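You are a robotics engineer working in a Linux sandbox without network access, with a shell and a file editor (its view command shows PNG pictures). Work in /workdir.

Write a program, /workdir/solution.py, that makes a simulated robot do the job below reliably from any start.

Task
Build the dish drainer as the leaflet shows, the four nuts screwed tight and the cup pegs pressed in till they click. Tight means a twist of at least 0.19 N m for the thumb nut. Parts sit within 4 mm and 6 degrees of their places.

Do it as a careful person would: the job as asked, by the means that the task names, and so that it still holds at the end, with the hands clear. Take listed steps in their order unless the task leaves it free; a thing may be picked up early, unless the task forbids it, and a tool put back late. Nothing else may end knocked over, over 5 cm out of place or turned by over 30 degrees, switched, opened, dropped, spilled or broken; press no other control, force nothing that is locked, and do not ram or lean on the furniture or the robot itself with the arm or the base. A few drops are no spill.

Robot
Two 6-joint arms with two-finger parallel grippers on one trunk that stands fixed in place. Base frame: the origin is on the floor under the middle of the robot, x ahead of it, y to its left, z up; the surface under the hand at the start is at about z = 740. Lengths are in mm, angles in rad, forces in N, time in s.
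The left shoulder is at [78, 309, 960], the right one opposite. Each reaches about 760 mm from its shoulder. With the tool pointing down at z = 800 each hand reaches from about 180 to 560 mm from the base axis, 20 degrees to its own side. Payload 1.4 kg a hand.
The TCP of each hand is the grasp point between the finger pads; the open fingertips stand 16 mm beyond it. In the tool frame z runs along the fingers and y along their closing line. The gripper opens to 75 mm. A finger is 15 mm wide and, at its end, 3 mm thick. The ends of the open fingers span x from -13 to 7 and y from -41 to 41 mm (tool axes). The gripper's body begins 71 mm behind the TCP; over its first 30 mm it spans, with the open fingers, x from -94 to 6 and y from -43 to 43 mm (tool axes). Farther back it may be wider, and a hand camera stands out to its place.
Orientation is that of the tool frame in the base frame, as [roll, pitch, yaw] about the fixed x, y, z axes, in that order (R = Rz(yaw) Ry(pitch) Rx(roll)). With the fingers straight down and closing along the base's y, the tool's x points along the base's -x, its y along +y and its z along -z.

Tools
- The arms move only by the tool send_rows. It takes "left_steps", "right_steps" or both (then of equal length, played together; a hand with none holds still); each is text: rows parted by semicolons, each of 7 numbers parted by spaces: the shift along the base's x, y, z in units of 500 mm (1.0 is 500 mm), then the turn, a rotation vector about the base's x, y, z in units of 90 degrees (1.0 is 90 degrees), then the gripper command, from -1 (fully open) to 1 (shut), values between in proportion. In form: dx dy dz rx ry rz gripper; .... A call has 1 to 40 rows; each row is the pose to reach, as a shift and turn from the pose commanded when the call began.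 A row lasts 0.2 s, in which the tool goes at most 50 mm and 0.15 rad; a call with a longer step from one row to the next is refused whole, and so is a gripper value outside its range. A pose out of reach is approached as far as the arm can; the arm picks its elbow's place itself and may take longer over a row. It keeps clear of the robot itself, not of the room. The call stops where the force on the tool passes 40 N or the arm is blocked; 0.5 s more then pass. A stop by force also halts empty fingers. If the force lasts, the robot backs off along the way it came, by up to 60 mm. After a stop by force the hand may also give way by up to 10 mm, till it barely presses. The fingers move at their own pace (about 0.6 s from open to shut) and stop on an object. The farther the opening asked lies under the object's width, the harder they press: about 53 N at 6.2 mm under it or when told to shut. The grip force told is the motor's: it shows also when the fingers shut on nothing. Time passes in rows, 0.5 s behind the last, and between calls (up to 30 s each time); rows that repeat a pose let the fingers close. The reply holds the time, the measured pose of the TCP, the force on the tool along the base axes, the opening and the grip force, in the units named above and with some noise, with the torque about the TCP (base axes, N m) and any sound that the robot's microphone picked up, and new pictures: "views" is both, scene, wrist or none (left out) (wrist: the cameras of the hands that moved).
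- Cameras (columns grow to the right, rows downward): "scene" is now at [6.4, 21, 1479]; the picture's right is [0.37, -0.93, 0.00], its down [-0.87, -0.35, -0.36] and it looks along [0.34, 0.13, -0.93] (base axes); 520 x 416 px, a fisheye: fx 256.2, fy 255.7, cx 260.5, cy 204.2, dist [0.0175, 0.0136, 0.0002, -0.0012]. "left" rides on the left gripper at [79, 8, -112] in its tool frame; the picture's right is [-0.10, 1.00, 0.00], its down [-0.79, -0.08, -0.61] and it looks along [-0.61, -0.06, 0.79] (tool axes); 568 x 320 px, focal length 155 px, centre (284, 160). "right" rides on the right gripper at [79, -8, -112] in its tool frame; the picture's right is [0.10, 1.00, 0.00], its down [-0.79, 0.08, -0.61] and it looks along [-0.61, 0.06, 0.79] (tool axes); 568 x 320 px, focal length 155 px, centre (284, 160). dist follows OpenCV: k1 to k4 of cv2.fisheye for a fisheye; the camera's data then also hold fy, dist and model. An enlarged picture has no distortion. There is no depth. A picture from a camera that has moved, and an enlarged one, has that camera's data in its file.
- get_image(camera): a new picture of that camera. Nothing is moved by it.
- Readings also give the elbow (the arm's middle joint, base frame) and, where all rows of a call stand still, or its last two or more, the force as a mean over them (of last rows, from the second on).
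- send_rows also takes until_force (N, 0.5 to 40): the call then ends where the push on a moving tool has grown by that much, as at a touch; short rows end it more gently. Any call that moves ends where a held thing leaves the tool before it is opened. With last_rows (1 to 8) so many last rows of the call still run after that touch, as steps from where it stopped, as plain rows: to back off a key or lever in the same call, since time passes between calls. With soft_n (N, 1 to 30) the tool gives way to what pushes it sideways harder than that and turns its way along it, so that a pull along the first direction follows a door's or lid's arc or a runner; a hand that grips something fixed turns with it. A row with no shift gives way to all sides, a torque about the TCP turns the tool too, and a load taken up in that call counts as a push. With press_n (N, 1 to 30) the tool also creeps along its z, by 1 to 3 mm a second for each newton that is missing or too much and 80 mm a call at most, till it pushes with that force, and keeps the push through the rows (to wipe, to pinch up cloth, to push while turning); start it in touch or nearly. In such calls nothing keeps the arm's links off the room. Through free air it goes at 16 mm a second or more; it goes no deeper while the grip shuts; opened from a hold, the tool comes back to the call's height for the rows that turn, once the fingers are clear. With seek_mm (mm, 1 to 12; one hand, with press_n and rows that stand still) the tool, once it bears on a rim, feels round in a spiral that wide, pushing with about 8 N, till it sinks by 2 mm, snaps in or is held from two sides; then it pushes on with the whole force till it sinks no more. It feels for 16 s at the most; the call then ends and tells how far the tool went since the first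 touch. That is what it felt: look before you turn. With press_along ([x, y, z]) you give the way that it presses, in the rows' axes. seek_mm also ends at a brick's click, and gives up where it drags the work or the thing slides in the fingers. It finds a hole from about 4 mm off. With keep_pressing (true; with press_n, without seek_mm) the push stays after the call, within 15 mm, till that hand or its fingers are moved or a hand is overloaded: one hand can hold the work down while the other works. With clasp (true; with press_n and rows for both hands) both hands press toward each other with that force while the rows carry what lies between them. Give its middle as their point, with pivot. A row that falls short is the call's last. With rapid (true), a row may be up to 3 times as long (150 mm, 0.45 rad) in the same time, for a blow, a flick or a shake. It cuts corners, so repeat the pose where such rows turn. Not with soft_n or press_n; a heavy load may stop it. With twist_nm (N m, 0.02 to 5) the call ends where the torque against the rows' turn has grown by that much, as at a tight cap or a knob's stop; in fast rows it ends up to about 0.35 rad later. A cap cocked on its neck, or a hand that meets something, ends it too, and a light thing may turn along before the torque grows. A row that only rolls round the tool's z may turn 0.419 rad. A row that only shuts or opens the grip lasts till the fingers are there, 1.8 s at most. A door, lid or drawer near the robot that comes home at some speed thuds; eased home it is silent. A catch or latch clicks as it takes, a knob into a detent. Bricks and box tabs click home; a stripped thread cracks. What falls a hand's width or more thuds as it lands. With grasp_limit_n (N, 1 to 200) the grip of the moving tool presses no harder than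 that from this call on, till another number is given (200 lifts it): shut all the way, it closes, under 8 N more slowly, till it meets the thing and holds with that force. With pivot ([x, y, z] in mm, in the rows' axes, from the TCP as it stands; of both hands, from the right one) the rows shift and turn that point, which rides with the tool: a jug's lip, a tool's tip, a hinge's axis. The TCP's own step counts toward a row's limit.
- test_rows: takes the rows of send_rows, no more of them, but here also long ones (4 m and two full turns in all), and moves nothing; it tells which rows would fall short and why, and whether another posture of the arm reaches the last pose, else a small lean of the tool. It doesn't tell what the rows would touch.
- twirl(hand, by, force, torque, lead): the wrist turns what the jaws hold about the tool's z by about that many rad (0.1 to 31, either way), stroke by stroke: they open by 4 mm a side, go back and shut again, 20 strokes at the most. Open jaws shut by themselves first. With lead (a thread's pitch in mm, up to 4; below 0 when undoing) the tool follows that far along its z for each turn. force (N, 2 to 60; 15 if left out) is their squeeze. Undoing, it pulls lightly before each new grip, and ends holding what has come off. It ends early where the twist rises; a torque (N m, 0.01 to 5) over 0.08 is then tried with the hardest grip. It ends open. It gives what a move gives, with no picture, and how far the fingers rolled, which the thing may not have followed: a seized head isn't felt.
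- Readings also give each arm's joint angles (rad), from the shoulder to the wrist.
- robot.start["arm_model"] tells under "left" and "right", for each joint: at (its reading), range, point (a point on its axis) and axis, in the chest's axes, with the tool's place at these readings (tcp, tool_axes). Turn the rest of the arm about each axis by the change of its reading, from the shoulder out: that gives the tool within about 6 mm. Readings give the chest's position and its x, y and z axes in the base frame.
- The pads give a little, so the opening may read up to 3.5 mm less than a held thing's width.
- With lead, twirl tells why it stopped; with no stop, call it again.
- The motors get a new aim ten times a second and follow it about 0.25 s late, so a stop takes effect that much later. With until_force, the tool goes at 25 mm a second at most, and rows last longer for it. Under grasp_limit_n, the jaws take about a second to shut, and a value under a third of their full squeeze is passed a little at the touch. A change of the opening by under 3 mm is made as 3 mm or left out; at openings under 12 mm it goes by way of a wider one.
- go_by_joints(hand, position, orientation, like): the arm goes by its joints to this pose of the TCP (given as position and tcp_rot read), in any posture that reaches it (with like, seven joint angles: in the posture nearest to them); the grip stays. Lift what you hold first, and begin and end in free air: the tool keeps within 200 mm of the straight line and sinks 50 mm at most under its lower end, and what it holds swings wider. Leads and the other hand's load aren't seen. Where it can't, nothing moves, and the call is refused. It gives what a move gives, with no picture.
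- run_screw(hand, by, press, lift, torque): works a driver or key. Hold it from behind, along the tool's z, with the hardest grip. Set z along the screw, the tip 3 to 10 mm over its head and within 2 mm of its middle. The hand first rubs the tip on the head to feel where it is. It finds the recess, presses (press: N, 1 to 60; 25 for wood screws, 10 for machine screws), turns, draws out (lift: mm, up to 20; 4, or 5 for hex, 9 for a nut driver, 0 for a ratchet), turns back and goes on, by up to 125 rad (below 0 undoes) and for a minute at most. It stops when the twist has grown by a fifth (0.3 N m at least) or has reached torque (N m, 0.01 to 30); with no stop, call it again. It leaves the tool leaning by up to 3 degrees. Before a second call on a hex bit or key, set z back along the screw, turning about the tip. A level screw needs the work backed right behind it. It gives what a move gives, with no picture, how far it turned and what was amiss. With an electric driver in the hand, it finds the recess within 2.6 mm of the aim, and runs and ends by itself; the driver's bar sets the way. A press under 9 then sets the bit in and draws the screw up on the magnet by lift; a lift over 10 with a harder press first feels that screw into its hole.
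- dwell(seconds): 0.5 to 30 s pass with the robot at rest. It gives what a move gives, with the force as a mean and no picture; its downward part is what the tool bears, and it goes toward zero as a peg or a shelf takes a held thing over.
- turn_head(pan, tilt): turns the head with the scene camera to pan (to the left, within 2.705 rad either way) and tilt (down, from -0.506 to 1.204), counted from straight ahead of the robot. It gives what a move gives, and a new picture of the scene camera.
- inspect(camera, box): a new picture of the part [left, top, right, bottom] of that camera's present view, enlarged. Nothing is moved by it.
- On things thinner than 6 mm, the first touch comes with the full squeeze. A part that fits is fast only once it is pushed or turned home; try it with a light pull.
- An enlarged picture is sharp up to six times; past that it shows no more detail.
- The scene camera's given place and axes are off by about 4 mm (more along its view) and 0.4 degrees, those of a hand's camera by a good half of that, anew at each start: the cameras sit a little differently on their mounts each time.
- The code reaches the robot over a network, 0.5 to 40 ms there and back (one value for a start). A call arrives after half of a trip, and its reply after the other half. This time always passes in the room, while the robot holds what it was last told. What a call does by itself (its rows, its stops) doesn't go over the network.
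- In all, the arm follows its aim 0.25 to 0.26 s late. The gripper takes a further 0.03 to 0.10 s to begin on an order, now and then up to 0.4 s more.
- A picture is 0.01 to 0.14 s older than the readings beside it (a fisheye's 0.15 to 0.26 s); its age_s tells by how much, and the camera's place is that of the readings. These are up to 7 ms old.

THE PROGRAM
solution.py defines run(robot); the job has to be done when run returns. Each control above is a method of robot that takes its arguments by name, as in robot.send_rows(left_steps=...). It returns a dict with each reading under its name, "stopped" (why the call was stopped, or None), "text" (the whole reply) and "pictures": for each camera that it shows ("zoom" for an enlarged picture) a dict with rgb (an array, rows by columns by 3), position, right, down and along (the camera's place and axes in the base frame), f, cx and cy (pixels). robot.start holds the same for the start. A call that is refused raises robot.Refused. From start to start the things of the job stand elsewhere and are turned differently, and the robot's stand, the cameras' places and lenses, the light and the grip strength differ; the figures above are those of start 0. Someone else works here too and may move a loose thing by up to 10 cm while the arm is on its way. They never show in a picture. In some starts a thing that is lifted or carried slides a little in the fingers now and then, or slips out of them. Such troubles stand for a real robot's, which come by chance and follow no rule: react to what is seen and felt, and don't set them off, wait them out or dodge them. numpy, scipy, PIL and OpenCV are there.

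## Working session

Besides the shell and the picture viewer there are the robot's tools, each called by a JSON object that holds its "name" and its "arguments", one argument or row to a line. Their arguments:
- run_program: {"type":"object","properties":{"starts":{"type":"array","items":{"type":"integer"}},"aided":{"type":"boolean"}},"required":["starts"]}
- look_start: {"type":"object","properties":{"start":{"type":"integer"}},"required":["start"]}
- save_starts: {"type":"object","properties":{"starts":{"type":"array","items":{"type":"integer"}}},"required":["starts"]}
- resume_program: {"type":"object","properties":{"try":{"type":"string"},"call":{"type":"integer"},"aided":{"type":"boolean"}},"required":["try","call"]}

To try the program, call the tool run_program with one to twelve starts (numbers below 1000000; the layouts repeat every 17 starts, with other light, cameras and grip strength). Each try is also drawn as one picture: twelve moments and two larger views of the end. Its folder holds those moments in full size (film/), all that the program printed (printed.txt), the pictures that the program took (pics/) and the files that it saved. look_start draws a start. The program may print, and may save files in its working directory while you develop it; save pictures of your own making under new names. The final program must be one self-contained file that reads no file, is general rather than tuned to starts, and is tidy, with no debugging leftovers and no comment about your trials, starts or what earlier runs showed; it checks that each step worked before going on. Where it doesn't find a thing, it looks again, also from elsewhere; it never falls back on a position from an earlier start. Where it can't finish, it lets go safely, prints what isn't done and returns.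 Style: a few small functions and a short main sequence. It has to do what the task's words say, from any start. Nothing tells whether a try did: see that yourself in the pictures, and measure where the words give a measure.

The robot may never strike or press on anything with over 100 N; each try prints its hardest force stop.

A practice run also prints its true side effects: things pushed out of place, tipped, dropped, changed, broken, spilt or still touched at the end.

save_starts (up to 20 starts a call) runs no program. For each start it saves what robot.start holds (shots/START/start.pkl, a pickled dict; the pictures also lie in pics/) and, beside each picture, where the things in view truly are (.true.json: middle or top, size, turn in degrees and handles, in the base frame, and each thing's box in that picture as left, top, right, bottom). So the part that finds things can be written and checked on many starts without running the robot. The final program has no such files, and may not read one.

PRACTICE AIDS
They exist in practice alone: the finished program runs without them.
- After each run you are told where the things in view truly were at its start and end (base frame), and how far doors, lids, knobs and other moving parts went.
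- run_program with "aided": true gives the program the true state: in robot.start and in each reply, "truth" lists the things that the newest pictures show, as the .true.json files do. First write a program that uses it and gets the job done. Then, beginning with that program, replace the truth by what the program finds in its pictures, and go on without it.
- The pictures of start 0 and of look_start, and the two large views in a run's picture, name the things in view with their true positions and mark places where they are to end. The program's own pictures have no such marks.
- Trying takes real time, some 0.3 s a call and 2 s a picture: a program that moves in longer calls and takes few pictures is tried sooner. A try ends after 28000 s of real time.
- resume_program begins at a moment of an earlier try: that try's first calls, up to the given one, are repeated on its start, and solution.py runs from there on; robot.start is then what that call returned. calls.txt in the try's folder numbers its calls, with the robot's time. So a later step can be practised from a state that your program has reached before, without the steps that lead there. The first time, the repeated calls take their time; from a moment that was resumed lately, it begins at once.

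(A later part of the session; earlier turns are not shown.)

View /workdir/v/a.png

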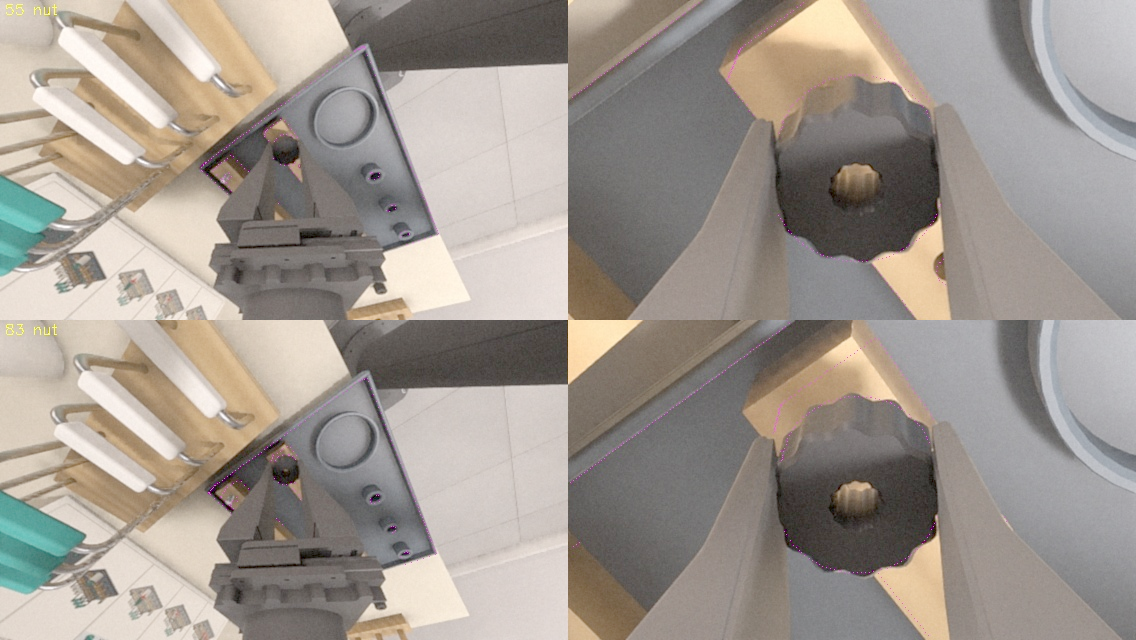

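```bash
cd /workdir && wc -l src/*.py && cat mk.sh && cat src/a_geom.py src/b_shapes.py
```

```text
  159 src/a_geom.py
  152 src/b_shapes.py
  239 src/c_vision.py
  178 src/d_hand.py
  157 src/e_survey.py
  257 src/f_plan.py
  155 src/g_world.py
  327 src/h_skills.py
  120 src/i_main.py
 1744 total
#!/bin/bash
# mk.sh [RUN CHECKPOINT] : dev build (src/*.py + dev3.py), optionally resuming from a pickled world
( cat src/[a-z]_*.py; cat dev3.py; if [ -n "$1" ]; then echo "def resumed(robot):
    world=restore(robot,'$1','$2'); ${3:-_run(robot,world)}"; fi ) > solution.py
import collections
import functools
import heapq
import itertools
import re

import cv2
import numpy as np
from scipy import ndimage
from scipy.spatial import ConvexHull
from scipy.spatial.transform import Rotation

TABLE_Z = 740.0
UP = np.array([0.0, 0.0, 1.0])
MM = np.array([1, 1, 1, 100, 100, 100])  # weighs a shift and a turn alike
SIDE = {"left": 1, "right": -1}


class Trouble(Exception):
    """A step did not work out."""


# ---------------------------------------------------------------- poses

def frame(position=(0, 0, 0), rotation=None):
    T = np.eye(4)
    T[:3, 3] = position
    if rotation is not None:
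        T[:3, :3] = rotation
    return T


def rot(vector):
    return Rotation.from_rotvec(vector).as_matrix()


def rotvec(matrix):
    return Rotation.from_matrix(matrix[:3, :3]).as_rotvec()


def rx(a):
    c, s = np.cos(a), np.sin(a)
    return np.array([[1, 0, 0], [0, c, -s], [0, s, c]])


def ry(a):
    c, s = np.cos(a), np.sin(a)
    return np.array([[c, 0, s], [0, 1, 0], [-s, 0, c]])


def rz(a):
    c, s = np.cos(a), np.sin(a)
    return np.array([[c, -s, 0], [s, c, 0], [0, 0, 1]])


def inv(T):
    return frame(-T[:3, :3].T @ T[:3, 3], T[:3, :3].T)


def apply(T, points):
    return np.asarray(points, float) @ T[:3, :3].T + T[:3, 3]


def shifted(T, shift):
    return frame(shift) @ T


def raised(T, height):
    return shifted(T, (0, 0, height))


def turned(T, vector, about):
    R = rot(vector)
    return frame(about + R @ (T[:3, 3] - about), R @ T[:3, :3])


def nudged(T, step):
    """T moved by six numbers along and about its own axes."""
    return T @ frame(step[:3], rot(step[3:]))


def gap(A, B):
    """The six numbers that nudge A to B."""
    D = inv(A) @ B
    return np.r_[D[:3, 3], rotvec(D)]


def on_table(x, y, yaw=0.0):
    return frame((x, y, TABLE_Z), rz(yaw))


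def yaw_of(T):
    return np.arctan2(T[1, 0], T[0, 0])


def norm(v):
    return np.linalg.norm(v, axis=-1)


def unit(v):
    return v / np.maximum(norm(v), 1e-9)[..., None]


def wrap(a, period=2 * np.pi):
    return (a + period / 2) % period - period / 2


# ---------------------------------------------------------------- arm kinematics

UPPER_ARM, FOREARM, FOREARM_BEND = 264.0, np.hypot(245, 60), np.arctan2(60, 245)
WRIST_DROP, WRIST_TO_TCP = 74.0, np.array([44.0, 0.0, 166.3])
JOINT_RANGE = np.array([[-2.58, 3.01], [-1.53, 2.05], [0.035, 3.05], [-1.535, 1.535], [0.035, 3.1], [-2.059, 2.059]])
DOWN = np.diag([-1.0, 1.0, -1.0])


def shoulder(hand):
    return np.array([60.0, 300.0 * SIDE[hand], 960.0])


def chain(hand, q):
    """A point on each joint's axis, the axes, and the tool's pose."""
    s, quarter = SIDE[hand], np.pi / 2
    R1 = rz(-s * q[0])
    R2 = R1 @ ry(q[1])
    R3 = R2 @ ry(q[2] - quarter)
    R4 = R3 @ ry(q[3] - quarter)
    R5 = R4 @ rx(s * (q[4] - quarter))
    R6 = R5 @ rz(s * q[5]) @ DOWN
    points = np.cumsum([shoulder(hand), R1[:, 0] * 20, R2[:, 2] * UPPER_ARM, R3 @ (245, 0, 60),
                        -R4[:, 2] * WRIST_DROP, np.zeros(3)], axis=0)
    axes = np.array([-s * UP, R1[:, 1], R1[:, 1], R1[:, 1], s * R4[:, 0], s * R5[:, 2]])
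    return points, axes, frame(points[5] + R6 @ WRIST_TO_TCP, R6)


def joints_for(hand, T):
    """The joint angles, elbow up, that give one or many poses of the tool; not numbers where it is too far."""
    s = SIDE[hand]
    x, y, z = np.moveaxis(T[..., :3, 3] - T[..., :3, :3] @ WRIST_TO_TCP - shoulder(hand), -1, 0)
    heading, M = np.arctan2(y, x), T[..., :3, :3] @ DOWN
    cos, sin = np.cos(heading)[..., None], np.sin(heading)[..., None]
    ahead, aside = cos * M[..., 0, :] + sin * M[..., 1, :], cos * M[..., 1, :] - sin * M[..., 0, :]
    pitch, roll = np.arctan2(ahead[..., 2], M[..., 2, 2]), -np.arcsin(np.clip(aside[..., 2], -1, 1))
    r, z = np.hypot(x, y) - 20 + WRIST_DROP * np.sin(pitch), z + WRIST_DROP * np.cos(pitch)
    c = (r * r + z * z - UPPER_ARM ** 2 - FOREARM ** 2) / (2 * UPPER_ARM * FOREARM)
    bend = np.arccos(np.where(abs(c) < 1, c, np.nan))
    lift = np.arctan2(r, z) - np.arctan2(FOREARM * np.sin(bend), UPPER_ARM + FOREARM * c)
    elbow = bend + FOREARM_BEND
    return np.stack([-s * heading, lift, elbow, pitch - lift - elbow + np.pi, s * roll + np.pi / 2,
                     s * np.arctan2(aside[..., 0], aside[..., 1])], -1)


def strain(q, margin=0.08):
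    """A cost for coming near a joint's limit or a straight elbow; infinite beyond them."""
    room, bend = np.minimum(q - JOINT_RANGE[:, 0], JOINT_RANGE[:, 1] - q), q[..., 2] - FOREARM_BEND
    cost = 10 * (np.maximum(0.3 - room, 0) ** 2).sum(-1) + 5 * np.maximum(0.85 - bend, 0) ** 2
    cost += 30 * np.maximum(0.55 - bend, 0) ** 2
    return np.where((room.min(-1) > margin) & (bend > 0.22 + margin), cost, np.inf)


# ---------------------------------------------------------------- shapes of the kit (mm, foot at z = 0)

COLOURS = {"table": (165, 152, 128), "tray": (60, 68, 77), "wood": (160, 118, 66), "hole": (38, 26, 14),
           "pit": (22, 25, 28), "teal": (30, 135, 122), "white": (180, 176, 172), "steel": (150, 145, 142),
           "black": (30, 30, 30), "robot": (55, 53, 52), "shade": (112, 108, 100)}
PAINT = {name: i for i, name in enumerate(COLOURS)}


class Solid:
    """A convex piece of a part. Its outline is matched in pictures if it is traced."""

    def __init__(self, points, paint, traced=True, bulk=True):
        self.paint, self.traced, self.bulk = PAINT[paint], traced, bulk
        hull = ConvexHull(np.asarray(points, float))
        self.planes, face = np.unique(hull.equations.round(4) + 0.0, axis=0, return_inverse=True)
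        face = face.ravel()
        edges = [(*np.delete(hull.simplices[i], k), face[i], face[j]) for i, others in enumerate(hull.neighbors)
                 for k, j in enumerate(others) if i < j and face[i] != face[j]]
        edges = np.array(edges)
        self.ends, self.faces = hull.points[edges[:, :2]], edges[:, 2:]
        self.corners = hull.points[hull.vertices]
        self.centre = (self.corners.min(0) + self.corners.max(0)) / 2
        self.radius = norm(self.corners - self.centre).max()


def corners(x, y, z):
    return np.array(list(itertools.product(x, y, z)), float)


def lathe(x, y, profile, sides=24):
    """Points of a round body about an upright axis, from (radius, height) pairs."""
    a = np.arange(sides) * 2 * np.pi / sides
    grow = 2 / (1 + np.cos(np.pi / sides))
    return np.vstack([np.c_[x + grow * r * np.cos(a), y + grow * r * np.sin(a), np.full(sides, z)] for r, z in profile])


def spot(x, y, z, radius, paint="hole", traced=True):
    """The mouth of a hole."""
    return Solid(lathe(x, y, [(radius, z - 0.02), (radius, z + 0.02)], 16 if radius < 10 else 36), paint, traced, bulk=False)


def rod(a, b, radius, sides=12):
    a, b = np.array(a, float), np.array(b, float)
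    axis = unit(b - a)
    u = unit(np.cross(axis, (1, 0, 0) if abs(axis[0]) < 0.9 else (0, 1, 0)))
    ring = lathe(0, 0, [(radius, 0)], sides) @ np.array([u, np.cross(axis, u), axis])
    return np.vstack([a + ring, b + ring])


def rounded_box(x, y, z, r):
    steps = [(0, 1, 1), (0.3, 0.3, 1)]
    cuts = {p for step in steps for p in itertools.permutations(step)}
    return np.vstack([corners(*[(lo + r * c, hi - r * c) for (lo, hi), c in zip((x, y, z), cut)]) for cut in cuts])


FLOOR, RIM_TOP, STUD_TOP, SOCKET_TOP, RING_TOP = 8.8, 16.0, 40.3, 24.0, 18.0
RAIL_Y, STUD_X = (78.0, -2.0), 125.0
SOCKETS = [(-110.0, -66.0), (-45.0, -66.0), (20.0, -66.0)]
RING = (100.0, -66.0)
HOOP_X = [-85.0, -51.0, -17.0, 17.0, 51.0, 85.0]
RAIL_HEIGHT, THREAD, HOOP_SPAN = 20.0, 6.2, 80.0
HOLDER_TOP, PEG_HOLDER_TOP = 34.0, 20.0
PLATE_X, PLATE_Z, PLATE_MARGIN = 165.0, (785.0, 840.0), 14.0


def base_shape():
    solids = [Solid(corners((-150, 150), (-110, 110), (0, FLOOR)), "tray", False)]
    for s in (-1, 1):
        solids.append(Solid(corners((-150, 150), (s * 106, s * 110), (0, RIM_TOP)), "tray"))
        solids.append(Solid(corners((s * 146, s * 150), (-110, 110), (0, RIM_TOP)), "tray"))
        for y in RAIL_Y:
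            solids.append(Solid(lathe(s * STUD_X, y, [(3, FLOOR), (3, 28)], 12), "tray", False))
            solids.append(Solid(lathe(s * STUD_X, y, [(3, 28), (3, STUD_TOP - 1), (2, STUD_TOP)], 16), "steel"))
    for x, y in SOCKETS:
        solids += [Solid(lathe(x, y, [(11, FLOOR), (11, SOCKET_TOP - 1)]), "tray", False), spot(x, y, SOCKET_TOP - 1, 6.3, "pit")]
    return solids + [Solid(lathe(*RING, [(33, FLOOR), (33, RING_TOP)]), "tray", False)]


def rail_shape():
    holes = [spot(x, 0, z, 3.4) for x in [-STUD_X, STUD_X] + HOOP_X for z in (0, RAIL_HEIGHT)]
    return [Solid(corners((-140, 140), (-12, 12), (0, RAIL_HEIGHT)), "wood")] + holes


def nut_shape():
    return [Solid(lathe(0, 0, [(12.2, 0), (12.7, 0.6), (12.7, 13.4), (12.2, 14)]), "black")]


def hoop_shape(height, paint):
    solids, wire = [Solid(rounded_box((-6, 6), (-27.6, 27.6), (height - 13, height), 2), paint)], height - 6.5
    for s in (-1, 1):
        y = s * HOOP_SPAN / 2
        bend = [(0, y, wire - 10), (0, y - s * 3, wire - 3), (0, y - s * 10, wire), (0, y - s * 13, wire)]
        solids.append(Solid(rod((0, y, 0), bend[0], 2.5), "steel"))
        solids += [Solid(rod(a, b, 2.5, 6), "steel", False) for a, b in zip(bend, bend[1:])]
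    return solids


def peg_shape():
    return [Solid(lathe(0, 0, [(6, 0), (6, 14)]), "wood"), Solid(lathe(0, 0, [(8, 14), (8, 85)]), "wood"),
            Solid(lathe(0, 0, [(8.3, 85), (8.3, 95.5), (4.6, 99.3)]), "teal")]


def pot_shape():
    return [Solid(lathe(0, 0, [(28, 0), (28, 80)], 36), "white"), spot(0, 0, 80, 25.5, "shade")]


def divider_shape():
    return [Solid(lathe(0, 0, [(23.4, 0), (23.4, 3.7)], 32), "teal"),
            Solid(corners((-20.6, 20.6), (-1.3, 1.3), (3, 73.5)), "teal"),
            Solid(rounded_box((-10.6, 10.6), (-5.7, 5.7), (73.5, 99), 2), "teal")]


def hoop_holder_shape():
    holes = [spot(42 * (i - 2.5), s * HOOP_SPAN / 2, HOLDER_TOP, 3.4, traced=False) for i in range(6) for s in (-1, 1)]
    return [Solid(corners((-125, 125), (-55, 55), (0, HOLDER_TOP)), "wood")] + holes


def peg_holder_shape():
    return [Solid(corners((-80, 80), (-30, 30), (0, PEG_HOLDER_TOP)), "wood")]


def finger_shape(s):
    """One finger, in the tool frame, with its pad at y = 0."""
    sections = [((-3.6, 3.2), 1.5, 16), ((-7, 6), 2.5, 14.8), ((-27, 5.3), 7.6, -11), ((-48.5, 6.3), 24.5, -53),
                ((-40, 5), 12, -22), ((-94, 6), 20, -42), ((-94, 6), 24, -58)]
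    cuts = [corners(x, (0, s * thick), (z,)) for x, thick, z in sections]
    return [Solid(np.vstack(cuts[:3]), "robot"), Solid(np.vstack(cuts[2:4]), "robot"), Solid(np.vstack(cuts[4:]), "robot", False)]


def palm_shape():
    """The gripper's body, the wrist behind it and the camera on its rod."""
    return [Solid(corners((-94, 6), (-48, 48), (-85, -55)), "robot", False),
            Solid(lathe(-44, 0, [(32, -200), (32, -85)], 12), "robot", False),
            Solid(corners((-44, 80), (-12, 12), (-128, -118)), "robot", False),
            Solid(corners((0, 26), (-22, 22), (-13, 13)) @ ry(0.91).T + (80, 0, -113), "robot", False)]


def trunk_shape():
    """The plate that carries the arms, and the arms' feet."""
    feet = [Solid(lathe(*shoulder(hand)[:2], [(72, PLATE_Z[1]), (72, 990)], 12), "robot", False) for hand in SIDE]
    return feet + [Solid(corners((-200, PLATE_X), (-450, 450), PLATE_Z), "robot", False, bulk=False)]


SHAPES = {"base": base_shape(), "rail": rail_shape(), "nut": nut_shape(), "tall hoop": hoop_shape(121, "teal"),
          "low hoop": hoop_shape(86, "white"), "peg": peg_shape(), "pot": pot_shape(), "divider": divider_shape(),
          "hoop holder": hoop_holder_shape(), "peg holder": peg_holder_shape(),
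          "trunk": trunk_shape(),
          "finger+": finger_shape(1), "finger-": finger_shape(-1), "palm": palm_shape()}
ROUND = ("nut", "peg", "pot")
UPRIGHT = np.eye(4)
```

```bash
cd /workdir && cat src/c_vision.py src/d_hand.py
```

```text
# ---------------------------------------------------------------- matching the shapes to pictures

class Body:
    """Something with a pose: on its own, or riding on a parent."""

    def __init__(self, kind, local, parent=None):
        self.kind, self.solids = kind, SHAPES.get(kind, [])
        self.local, self.parent = local, parent

    @property
    def pose(self):
        return self.local if self.parent is None else self.parent.pose @ self.local

    @property
    def place(self):
        return self.pose[:3, 3]

    def put(self, pose, parent=None):
        self.local, self.parent = (pose if parent is None else inv(parent.pose) @ pose), parent

    def rides_on(self, other):
        return self is other or (self.parent is not None and self.parent.rides_on(other))


def camera_pose(picture):
    axes = np.column_stack([picture["right"], picture["down"], picture["along"]])
    return frame(picture["position"], Rotation.from_matrix(axes).as_matrix())


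TINT = np.array([[1 / 3, 1 / 3, 1 / 3], [1.5, 0, -1.5], [-1, 2, -1]])


def tint(rgb):
    """Log brightness and two hue measures, weighted so that shadows count for little."""
    return np.log(np.asarray(rgb, np.float32) + 12) @ TINT.T.astype(np.float32)


PAINT_TINT = tint(list(COLOURS.values()))


class View:
    """A pinhole picture and the body that stands for its camera."""

    def __init__(self, picture, camera):
        self.camera, self.rgb = camera, picture["rgb"]
        self.f, self.centre = picture["f"], np.array([picture["cx"], picture["cy"]]) - 0.5
        self.size = np.array(self.rgb.shape[1::-1])
        self.smooth = cv2.GaussianBlur(self.rgb.astype(np.float32), (0, 0), 0.7)

    def project(self, points):
        p = apply(inv(self.camera.pose), points)
        return self.centre + self.f * p[..., :2] / np.maximum(p[..., 2:], 1e-3), p[..., 2]

    def rays(self, pixels):
        xy = (np.asarray(pixels, float) - self.centre) / self.f
        return unit(np.concatenate([xy, np.ones_like(xy[..., :1])], -1)) @ self.camera.pose[:3, :3].T

    def at_height(self, pixels, z):
        d, o = self.rays(pixels), self.camera.place
        return o + d * (z - o[2]) / d[..., 2:]

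    def holds(self, pixels, margin=2):
        return ((pixels > margin) & (pixels < self.size - 1 - margin)).all(-1)

    def sample(self, pixels):
        p = pixels.astype(np.float32)
        return cv2.remap(self.smooth, p[..., 0], p[..., 1], cv2.INTER_LINEAR, borderMode=cv2.BORDER_REPLICATE)


def cast(bodies, origin, rays):
    """Distance and paint of the first thing that each ray meets."""
    depth, paint = np.full(len(rays), 1e5), np.full(len(rays), PAINT["table"])
    for body in bodies:
        T = inv(body.pose)
        o, d = apply(T, origin), rays @ T[:3, :3].T
        for solid in body.solids:
            v = solid.centre - o
            near = np.nonzero(v @ v - (d @ v) ** 2 < solid.radius ** 2)[0]
            if not len(near):
                continue
            rate = d[near] @ solid.planes[:, :3].T + 1e-12
            t = -(solid.planes[:, :3] @ o + solid.planes[:, 3]) / rate
            enter, leave = np.where(rate < 0, t, -1e9).max(1), np.where(rate > 0, t, 1e9).min(1)
            hit = (enter < leave) & (enter > 0) & (enter < depth[near])
            depth[near[hit]], paint[near[hit]] = enter[hit], solid.paint
    return depth, paint


def outline(body, view, spacing):
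    """Points along the outlines of a body's solids, about spacing pixels apart, with the way the outline runs."""
    T = body.pose
    eye = apply(inv(T), view.camera.place)
    ends, paints = [np.zeros((0, 2, 3))], []
    for solid in body.solids:
        if solid.traced:
            front = (solid.planes[:, :3] @ eye + solid.planes[:, 3] > 0)[solid.faces]
            e = solid.ends[front[:, 0] != front[:, 1]]
            wrong_way = np.cross(e[:, 1] - e[:, 0], e[:, 0] - eye) @ (solid.centre - eye) > 0
            e[wrong_way] = e[wrong_way, ::-1]
            ends.append(e)
            paints += [solid.paint] * len(e)
    ends = np.concatenate(ends)
    run = ends[:, 1] - ends[:, 0]
    length = np.cumsum(np.r_[0, norm(run) * view.f / norm(ends.mean(1) - eye) / spacing])
    marks = np.arange(0.5, length[-1])
    i = np.searchsorted(length, marks) - 1
    points = ends[i, 0] + run[i] * ((marks - length[i]) / np.diff(length)[i])[:, None]
    return apply(T, points), unit(run[i]) @ T[:3, :3].T, np.array(paints, int)[i]


class Edges:
    """The stretches of a body's outline that a view should show, and the change of colour across each."""

    def __init__(self, body, view, scene, spacing=4.0):
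        self.body, self.view = body, view
        points, run, paint = outline(body, view, spacing)
        pixels, depth = view.project(points)
        keep = (depth > 20) & view.holds(pixels)
        points, run, paint, pixels = points[keep], run[keep], paint[keep], pixels[keep]
        across = unit(view.project(points + 0.2 * run)[0] - pixels)[:, ::-1] * (1, -1)
        eye = view.camera.place
        depth, seen = cast(scene, eye, view.rays(np.vstack([pixels + k * across for k in (-0.5, 0.5, 2.5)])))
        depth, seen, distance = depth.reshape(3, -1), seen.reshape(3, -1), norm(points - eye)
        keep = ((seen[0] == paint) & (seen[1] != paint) & (seen[1] == seen[2]) & (depth[0] > distance - 12)
                & (depth[1] > distance - 2.5 * distance / view.f - 1))
        change = PAINT_TINT[seen[1]] - PAINT_TINT[paint]
        keep &= norm(change) > 0.3
        self.points, self.across, self.change = apply(inv(body.pose), points[keep]), across[keep], change[keep]
        self.per_mm = view.f / distance[keep]

    def pixels(self):
        return self.view.project(apply(self.body.pose, self.points))[0]

    def responses(self, reach):
        """How well the picture shows the expected change of colour, at offsets across the outline."""
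        offsets = np.arange(-reach - 2, reach + 2.5)
        self.start = self.pixels()
        self.colours = self.view.sample(self.start[:, None] + offsets[:, None] * self.across[:, None])
        tints = tint(self.colours)
        step = tints[:, 2:] - tints[:, :-2]
        along = np.einsum("nkc,nc->nk", step, unit(self.change))
        return along * np.clip(along / (norm(step) + 1e-3), 0, 1) / norm(self.change)[:, None]

    def match(self, reach):
        """Finds the picture's edge near each point, to a fraction of a pixel."""
        if not len(self.points):
            self.found, self.good = np.zeros((0, 2)), np.zeros(0, bool)
            return
        response = self.responses(reach)
        inner, rows = response[:, 1:-1], np.arange(len(response))
        peak = (inner >= response[:, :-2]) & (inner >= response[:, 2:])
        score = np.where(peak, np.minimum(inner, 0.5), 0) / (1 + (np.arange(-reach, reach + 1) / (reach + 1)) ** 2)
        k = score.argmax(1)
        near = self.colours[rows[:, None], k[:, None] + np.arange(5)]
        rise = np.maximum(np.einsum("nkc,nc->nk", np.diff(near, axis=1), unit(near[:, 4] - near[:, 0])), 0) ** 2
        offset = k - reach + rise @ np.arange(-1.5, 2) / (rise.sum(1) + 1e-6)
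        self.found, self.good = self.start + offset[:, None] * self.across, score[rows, k] > 0.1

    def misses(self):
        return ((self.found - self.pixels()) * self.across).sum(1)

    def slopes(self, body):
        """How the points move across the outline, in pixels, when a body is nudged."""
        sign = self.body.rides_on(body) - self.view.camera.rides_on(body)
        if not sign:
            return np.zeros((len(self.points), 6))
        world, C, B = apply(self.body.pose, self.points), self.view.camera.pose, body.pose
        p = apply(inv(C), world)
        push = np.c_[self.across, -(self.across * p[:, :2]).sum(1) / p[:, 2]] * (self.view.f / p[:, 2:])
        push = sign * push @ C[:3, :3].T @ B[:3, :3]
        return np.c_[push, np.cross(apply(inv(B), world), push)]


def best_nudge(view, traced, body, steps, scene, blur=1.5, spacing=4.0):
    """Moves a body by that one of the steps which lays the outlines best on the view's edges. Returns its score."""
    edges = [Edges(b, view, scene, spacing) for b in traced]
    count = sum(len(e.points) for e in edges)
    if count < 6:
        return 0.0
    tints = cv2.GaussianBlur(tint(view.rgb), (0, 0), blur)
    slope = np.concatenate(np.gradient(tints, axis=(1, 0)), axis=2) * 2.5 * blur
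    steps = np.asarray(steps, float)
    moves = np.tile(np.eye(4), (len(steps), 1, 1))
    moves[:, :3, :3], moves[:, :3, 3] = rot(steps[:, 3:]), steps[:, :3]
    moves = body.pose @ moves @ inv(body.pose)
    to_camera = inv(view.camera.pose) @ (np.linalg.inv(moves) if view.camera.rides_on(body) else moves)
    score = np.zeros(len(steps))
    for e in edges:
        points = apply(e.body.pose, e.points)
        p = points @ to_camera[:, :3, :3].transpose(0, 2, 1) + to_camera[:, None, :3, 3]
        pixels = view.centre + view.f * p[..., :2] / np.maximum(p[..., 2:], 1)
        u, v = np.moveaxis(np.clip(pixels.round(), 0, view.size - 1).astype(int), -1, 0)
        want = (e.across[:, :, None] * e.change[:, None] / norm(e.change)[:, None, None] ** 2).reshape(-1, 6)
        score += (np.clip(np.einsum("snk,nk->sn", slope[v, u], want), -0.2, 0.6) * view.holds(pixels)).sum(1)
    score *= 1 - 0.04 * norm(steps / (abs(steps).max(0) + 1e-9))
    body.local = nudged(body.local, steps[score.argmax()])
    return score.max() / count / 0.6


def lattice(*spans):
    """Steps on a grid: for each of the six numbers (reach, count), or 0."""
    return np.array(list(itertools.product(*[np.linspace(-s[0], s[0], s[1]) if s else [0.0] for s in spans])))


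def loose(body, *spreads):
    """Says how far (mm and rad, in its own axes) a body may lie from where it is now believed to be."""
    return body, body.local, np.ravel(spreads)


def fit(views, traced, slack, scene, reaches=(6, 3, 2), spacing=4.0):
    """Moves the loose bodies in slack till the outlines of the traced bodies lie on the edges in the views.
    Each outline may also be a little too wide or narrow. Returns the share of each that was found,
    and how firmly the pictures fix the first loose body."""
    free, believed, spreads = zip(*slack)
    stiffness = 1 / np.maximum(np.concatenate([*spreads, [0.25] * len(traced)]), 1e-6) ** 2
    for reach in reaches:
        edges = [Edges(body, view, scene, spacing) for view in views for body in traced]
        spans = [round(reach * np.sqrt(max(e.per_mm.sum() / (len(e.points) + 1), 1))) for e in edges]
        for e, span in zip(edges, spans):
            e.match(span)
        spans = np.repeat(spans, [len(e.points) for e in edges])
        good = np.concatenate([e.good for e in edges])
        rough = np.concatenate([0.5 + 0.15 * e.per_mm for e in edges])
        for width in np.maximum(spans * np.array([[0.6], [0.4], [0.25], [0.15]]), rough):
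            miss = np.concatenate([e.misses() for e in edges])
            J = np.vstack([np.column_stack([e.slopes(b) for b in free] + [e.per_mm * (e.body is b) for b in traced])
                           for e in edges])
            weighted = J.T * (good * 0.12 / rough ** 2 / (1 + (miss / width) ** 2) ** 2)
            pull = np.concatenate([gap(body.local, T) for body, T in zip(free, believed)] + [np.zeros(len(traced))])
            step = np.linalg.solve(weighted @ J + np.diag(stiffness), weighted @ miss + stiffness * pull)
            for body, part in zip(free, step[:-len(traced)].reshape(-1, 6)):
                body.local = nudged(body.local, part)
    share = {}
    for body in traced:
        hits = np.concatenate([e.good & (abs(e.misses()) < 1 + 0.5 * e.per_mm) for e in edges if e.body is body])
        share[body] = hits.sum() / max(len(hits), 8)
    return share, (weighted @ J)[:6, :6]


# ---------------------------------------------------------------- one arm with its gripper and camera

FULL_OPENING, THINNEST = 75.0, 8.0
TOOL_TO_WRIST = frame(-WRIST_TO_TCP)
PAD = np.array([-1.5, 0, 9])
PLAY = np.array([1.0, 1.0, 1.0, 0.009, 0.009, 0.009])
JOINT_STIFFNESS = np.array([400e3, 400e3, 400e3, 10e3, 10e3, 10e3])
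UNKNOWN_ARM = np.array([7.0, 7.0, 7.0, 0.06, 0.06, 0.05])


def tool_pose(point, heading=0.0, tilt=0.0):
    """Fingers down at a point, the camera looking toward the heading, the tips leaning that way by the tilt."""
    return frame(point, rz(heading) @ ry(-tilt) @ DOWN)


def eased(count):
    u = np.arange(1, count + 1) / count
    return 0.3 * u + 0.7 * (u - np.sin(2 * np.pi * u) / (2 * np.pi))


class Hand:
    """Poses given to its methods are true ones; the joints' zero errors and play lie between them and the readings."""

    def __init__(self, robot, name):
        self.robot, self.name = robot, name
        self.zero, self.shift, self.play = np.zeros(6), np.zeros(3), np.eye(4)
        self.sightings, self.errand, self.origin = [], None, None
        self.wrist = Body("wrist", np.eye(4))
        self.tool = Body("palm", inv(TOOL_TO_WRIST), self.wrist)
        self.fingers = [Body(kind, np.eye(4), self.tool) for kind in ("finger+", "finger-")]
        self.pinch = Body("pinch", frame(PAD), self.tool)
        self.bodies, self.held, self.grip, self.snapped = [self.tool] + self.fingers, None, -1.0, False
        self.note(robot.start)
        self.aim = self.read
        self.camera = Body("camera", inv(self.read) @ camera_pose(robot.start["pictures"][name]), self.tool)

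    def note(self, reply):
        """Takes in the readings of a reply."""
        self.reply, key = reply, self.name + "_"
        self.snapped |= bool(re.search("heard:.*(snap|click)", reply["text"]))
        self.read = frame(reply[key + "position"], Rotation.from_euler("xyz", reply[key + "tcp_rot"]).as_matrix())
        self.opening, self.force = reply[key + "opening"], np.array(reply[key + "contact_force"])
        self.joints = self.joints_near(self.read, np.delete(reply[key + "joint angles"], 2))
        self.wrist.local = self.true_pose(self.joints) @ self.play @ TOOL_TO_WRIST
        for finger, s in zip(self.fingers, (1, -1)):
            finger.local = frame((0, s * max(self.opening, 0) / 2, 0))
        return reply

    def joints_near(self, T, otherwise):
        q = joints_for(self.name, T)
        return q if abs(q - otherwise).max() < 0.05 else otherwise

    def true_pose(self, joints):
        return shifted(chain(self.name, joints + self.zero)[2], self.shift)

    def joints_to(self, T):
        return joints_for(self.name, shifted(T, -self.shift)) - self.zero

    def reading_at(self, T):
        """What the arm would read with the tool truly at T."""
        q = self.joints_to(T @ inv(self.play))
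        if np.isnan(q).any():
            raise Trouble(f"the {self.name} hand cannot reach {T[:3, 3].round()}")
        return chain(self.name, q)[2]

    @property
    def pose(self):
        return self.tool.pose

    def send(self, aims, **options):
        for i in range(0, len(aims), 40):
            rows = [np.r_[(T[:3, 3] - self.aim[:3, 3]) / 500, rotvec(T @ inv(self.aim)) / (np.pi / 2), self.grip]
                    for T in aims[i:i + 40]]
            text = ";".join(" ".join(f"{v:.6f}" for v in row) for row in rows)
            try:
                reply = self.note(self.robot.send_rows(**{self.name + "_steps": text}, **options))
            except self.robot.Refused as refusal:
                raise Trouble(f"a move was refused: {refusal}")
            last, short = aims[i:i + 40][-1], f"{self.name} hand out of reach" in reply["text"]
            self.aim = self.read if reply["stopped"] or short else last
            if self.held and self.opening < THINNEST:
                raise Trouble(f"the {self.held.kind} is not in the {self.name} hand")
            if short and norm(gap(self.read, last) * MM) > 14:
                raise Trouble(f"the {self.name} arm falls short of {last[:3, 3].round()}")
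            if reply["stopped"]:
                break
        return reply

    def glide(self, at, pace, hold=1, **options):
        """Follows the aims at(u), u from 0 to 1, at no more than pace mm a row."""
        marks = [at(u) for u in np.linspace(0, 1, 9)]
        steps = np.array([gap(A, B) for A, B in zip(marks, marks[1:])])
        count = int(8 * 1.7 * max(norm(steps[:, :3]).max() / pace, norm(steps[:, 3:]).max() / min(0.12, pace / 200))) + 1
        return self.send([at(u) for u in eased(count)] + [marks[-1]] * hold, **options)

    def swing(self, route, pace=40):
        """Goes through a list of joint postures."""
        self.play = np.eye(4)
        for goal in route:
            start = self.joints_near(self.aim, self.joints)
            reply = self.glide(lambda u: chain(self.name, start + u * (goal - start))[2], pace, hold=0)
            if reply["stopped"]:
                raise Trouble(f"the {self.name} arm was stopped: {reply['stopped']}")

    def slide(self, aim, pace=20, **options):
        """Moves the aim in a straight line."""
        start, step = self.aim, gap(self.aim, aim)
        return self.glide(lambda u: nudged(start, u * step), pace, **options)

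    def go(self, T, pace=20, **options):
        return self.slide(self.reading_at(T), pace, **options)

    def settle(self, T, within=0.6):
        """Goes to T and takes out what the joints' friction leaves, unless something is in the way."""
        goal, idle = self.reading_at(T), self.force
        self.slide(goal if norm(goal[:3, 3] - self.read[:3, 3]) > 3 else self.aim @ inv(self.read) @ goal, 10)
        for _ in range(4):
            miss = (goal - self.read)[:3, 3]
            if norm(miss * (1, 1, 0.5)) < within or norm(self.force - idle) > 16:
                break
            self.send([shifted(self.aim, 0.8 * miss.clip(-5, 5))])

    def relax(self, lift=0.0):
        """Stops pressing on whatever the hand touches."""
        self.slide(raised(self.read, lift))

    def push(self, force):
        """Bends the soft joints so that the pads push with that force, and with no other."""
        points, axes, T = chain(self.name, self.joints)
        torques = np.cross(axes, apply(T, PAD) - points) @ force
        return self.slide(chain(self.name, self.joints + torques / JOINT_STIFFNESS)[2], 6, hold=2)

    def set_opening(self, width, **options):
        self.grip = float(np.clip(1 - 2 * width / FULL_OPENING, -1, 1))
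        return self.send([self.aim] * 2, **options)

    def view(self):
        reply = self.send([self.aim], views="wrist")
        return View(reply["pictures"][self.name], self.camera)

    def keep_play(self):
        """Keeps what a picture has shown about the tool's pose for the next small moves."""
        self.play = inv(self.true_pose(self.joints)) @ self.pose

    def learn(self, information):
        """Refits the joints' zero errors with one more sighting: the tool's pose now, known to that information."""
        noise = np.linalg.inv(information + 1e-6 * np.eye(6)) + np.diag(PLAY ** 2)
        self.sightings.append((self.joints, self.wrist.pose, np.linalg.inv(noise)))
        prior = np.diag(1 / np.array([0.02, 0.02, 0.02, 0.06, 0.04, 0.04, 4, 4, 1.5]) ** 2)
        for _ in range(3):
            H, g = prior.copy(), -prior @ np.r_[self.zero, self.shift]
            for q, seen, weight in self.sightings:
                points, axes, T = chain(self.name, q + self.zero)
                W = shifted(T, self.shift) @ TOOL_TO_WRIST
                R = W[:3, :3]
                J = np.block([[R.T @ np.cross(axes, points[5] - points).T, R.T], [R.T @ axes.T, np.zeros((3, 3))]])
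                miss = gap(W, seen)
                weight = weight / (1 + miss @ weight @ miss / 30)
                H, g = H + J.T @ weight @ J, g + J.T @ weight @ miss
            step = np.linalg.solve(H, g)
            self.zero, self.shift = self.zero + step[:6], self.shift + step[6:]
        self.play = np.eye(4)
        self.note(self.reply)


def enlarge(robot, name, view, points, margin=6.0):
    """An enlarged view around some points; None if they lie outside the view."""
    pixels, depth = view.project(np.reshape(points, (-1, 3)))
    pixels = pixels[(depth > 20) & view.holds(pixels, 0)]
    if not len(pixels):
        return None
    low, high = pixels.min(0) - margin, pixels.max(0) + margin
    half = view.size / 2 * np.clip(((high - low) / view.size).max(), 1 / 6, 1)
    middle = np.clip((low + high) / 2, half, view.size - half)
    box = [int(v) for v in np.r_[middle - half, middle + half]]
    return View(robot.inspect(camera=name, box=box)["pictures"]["zoom"], view.camera)
```

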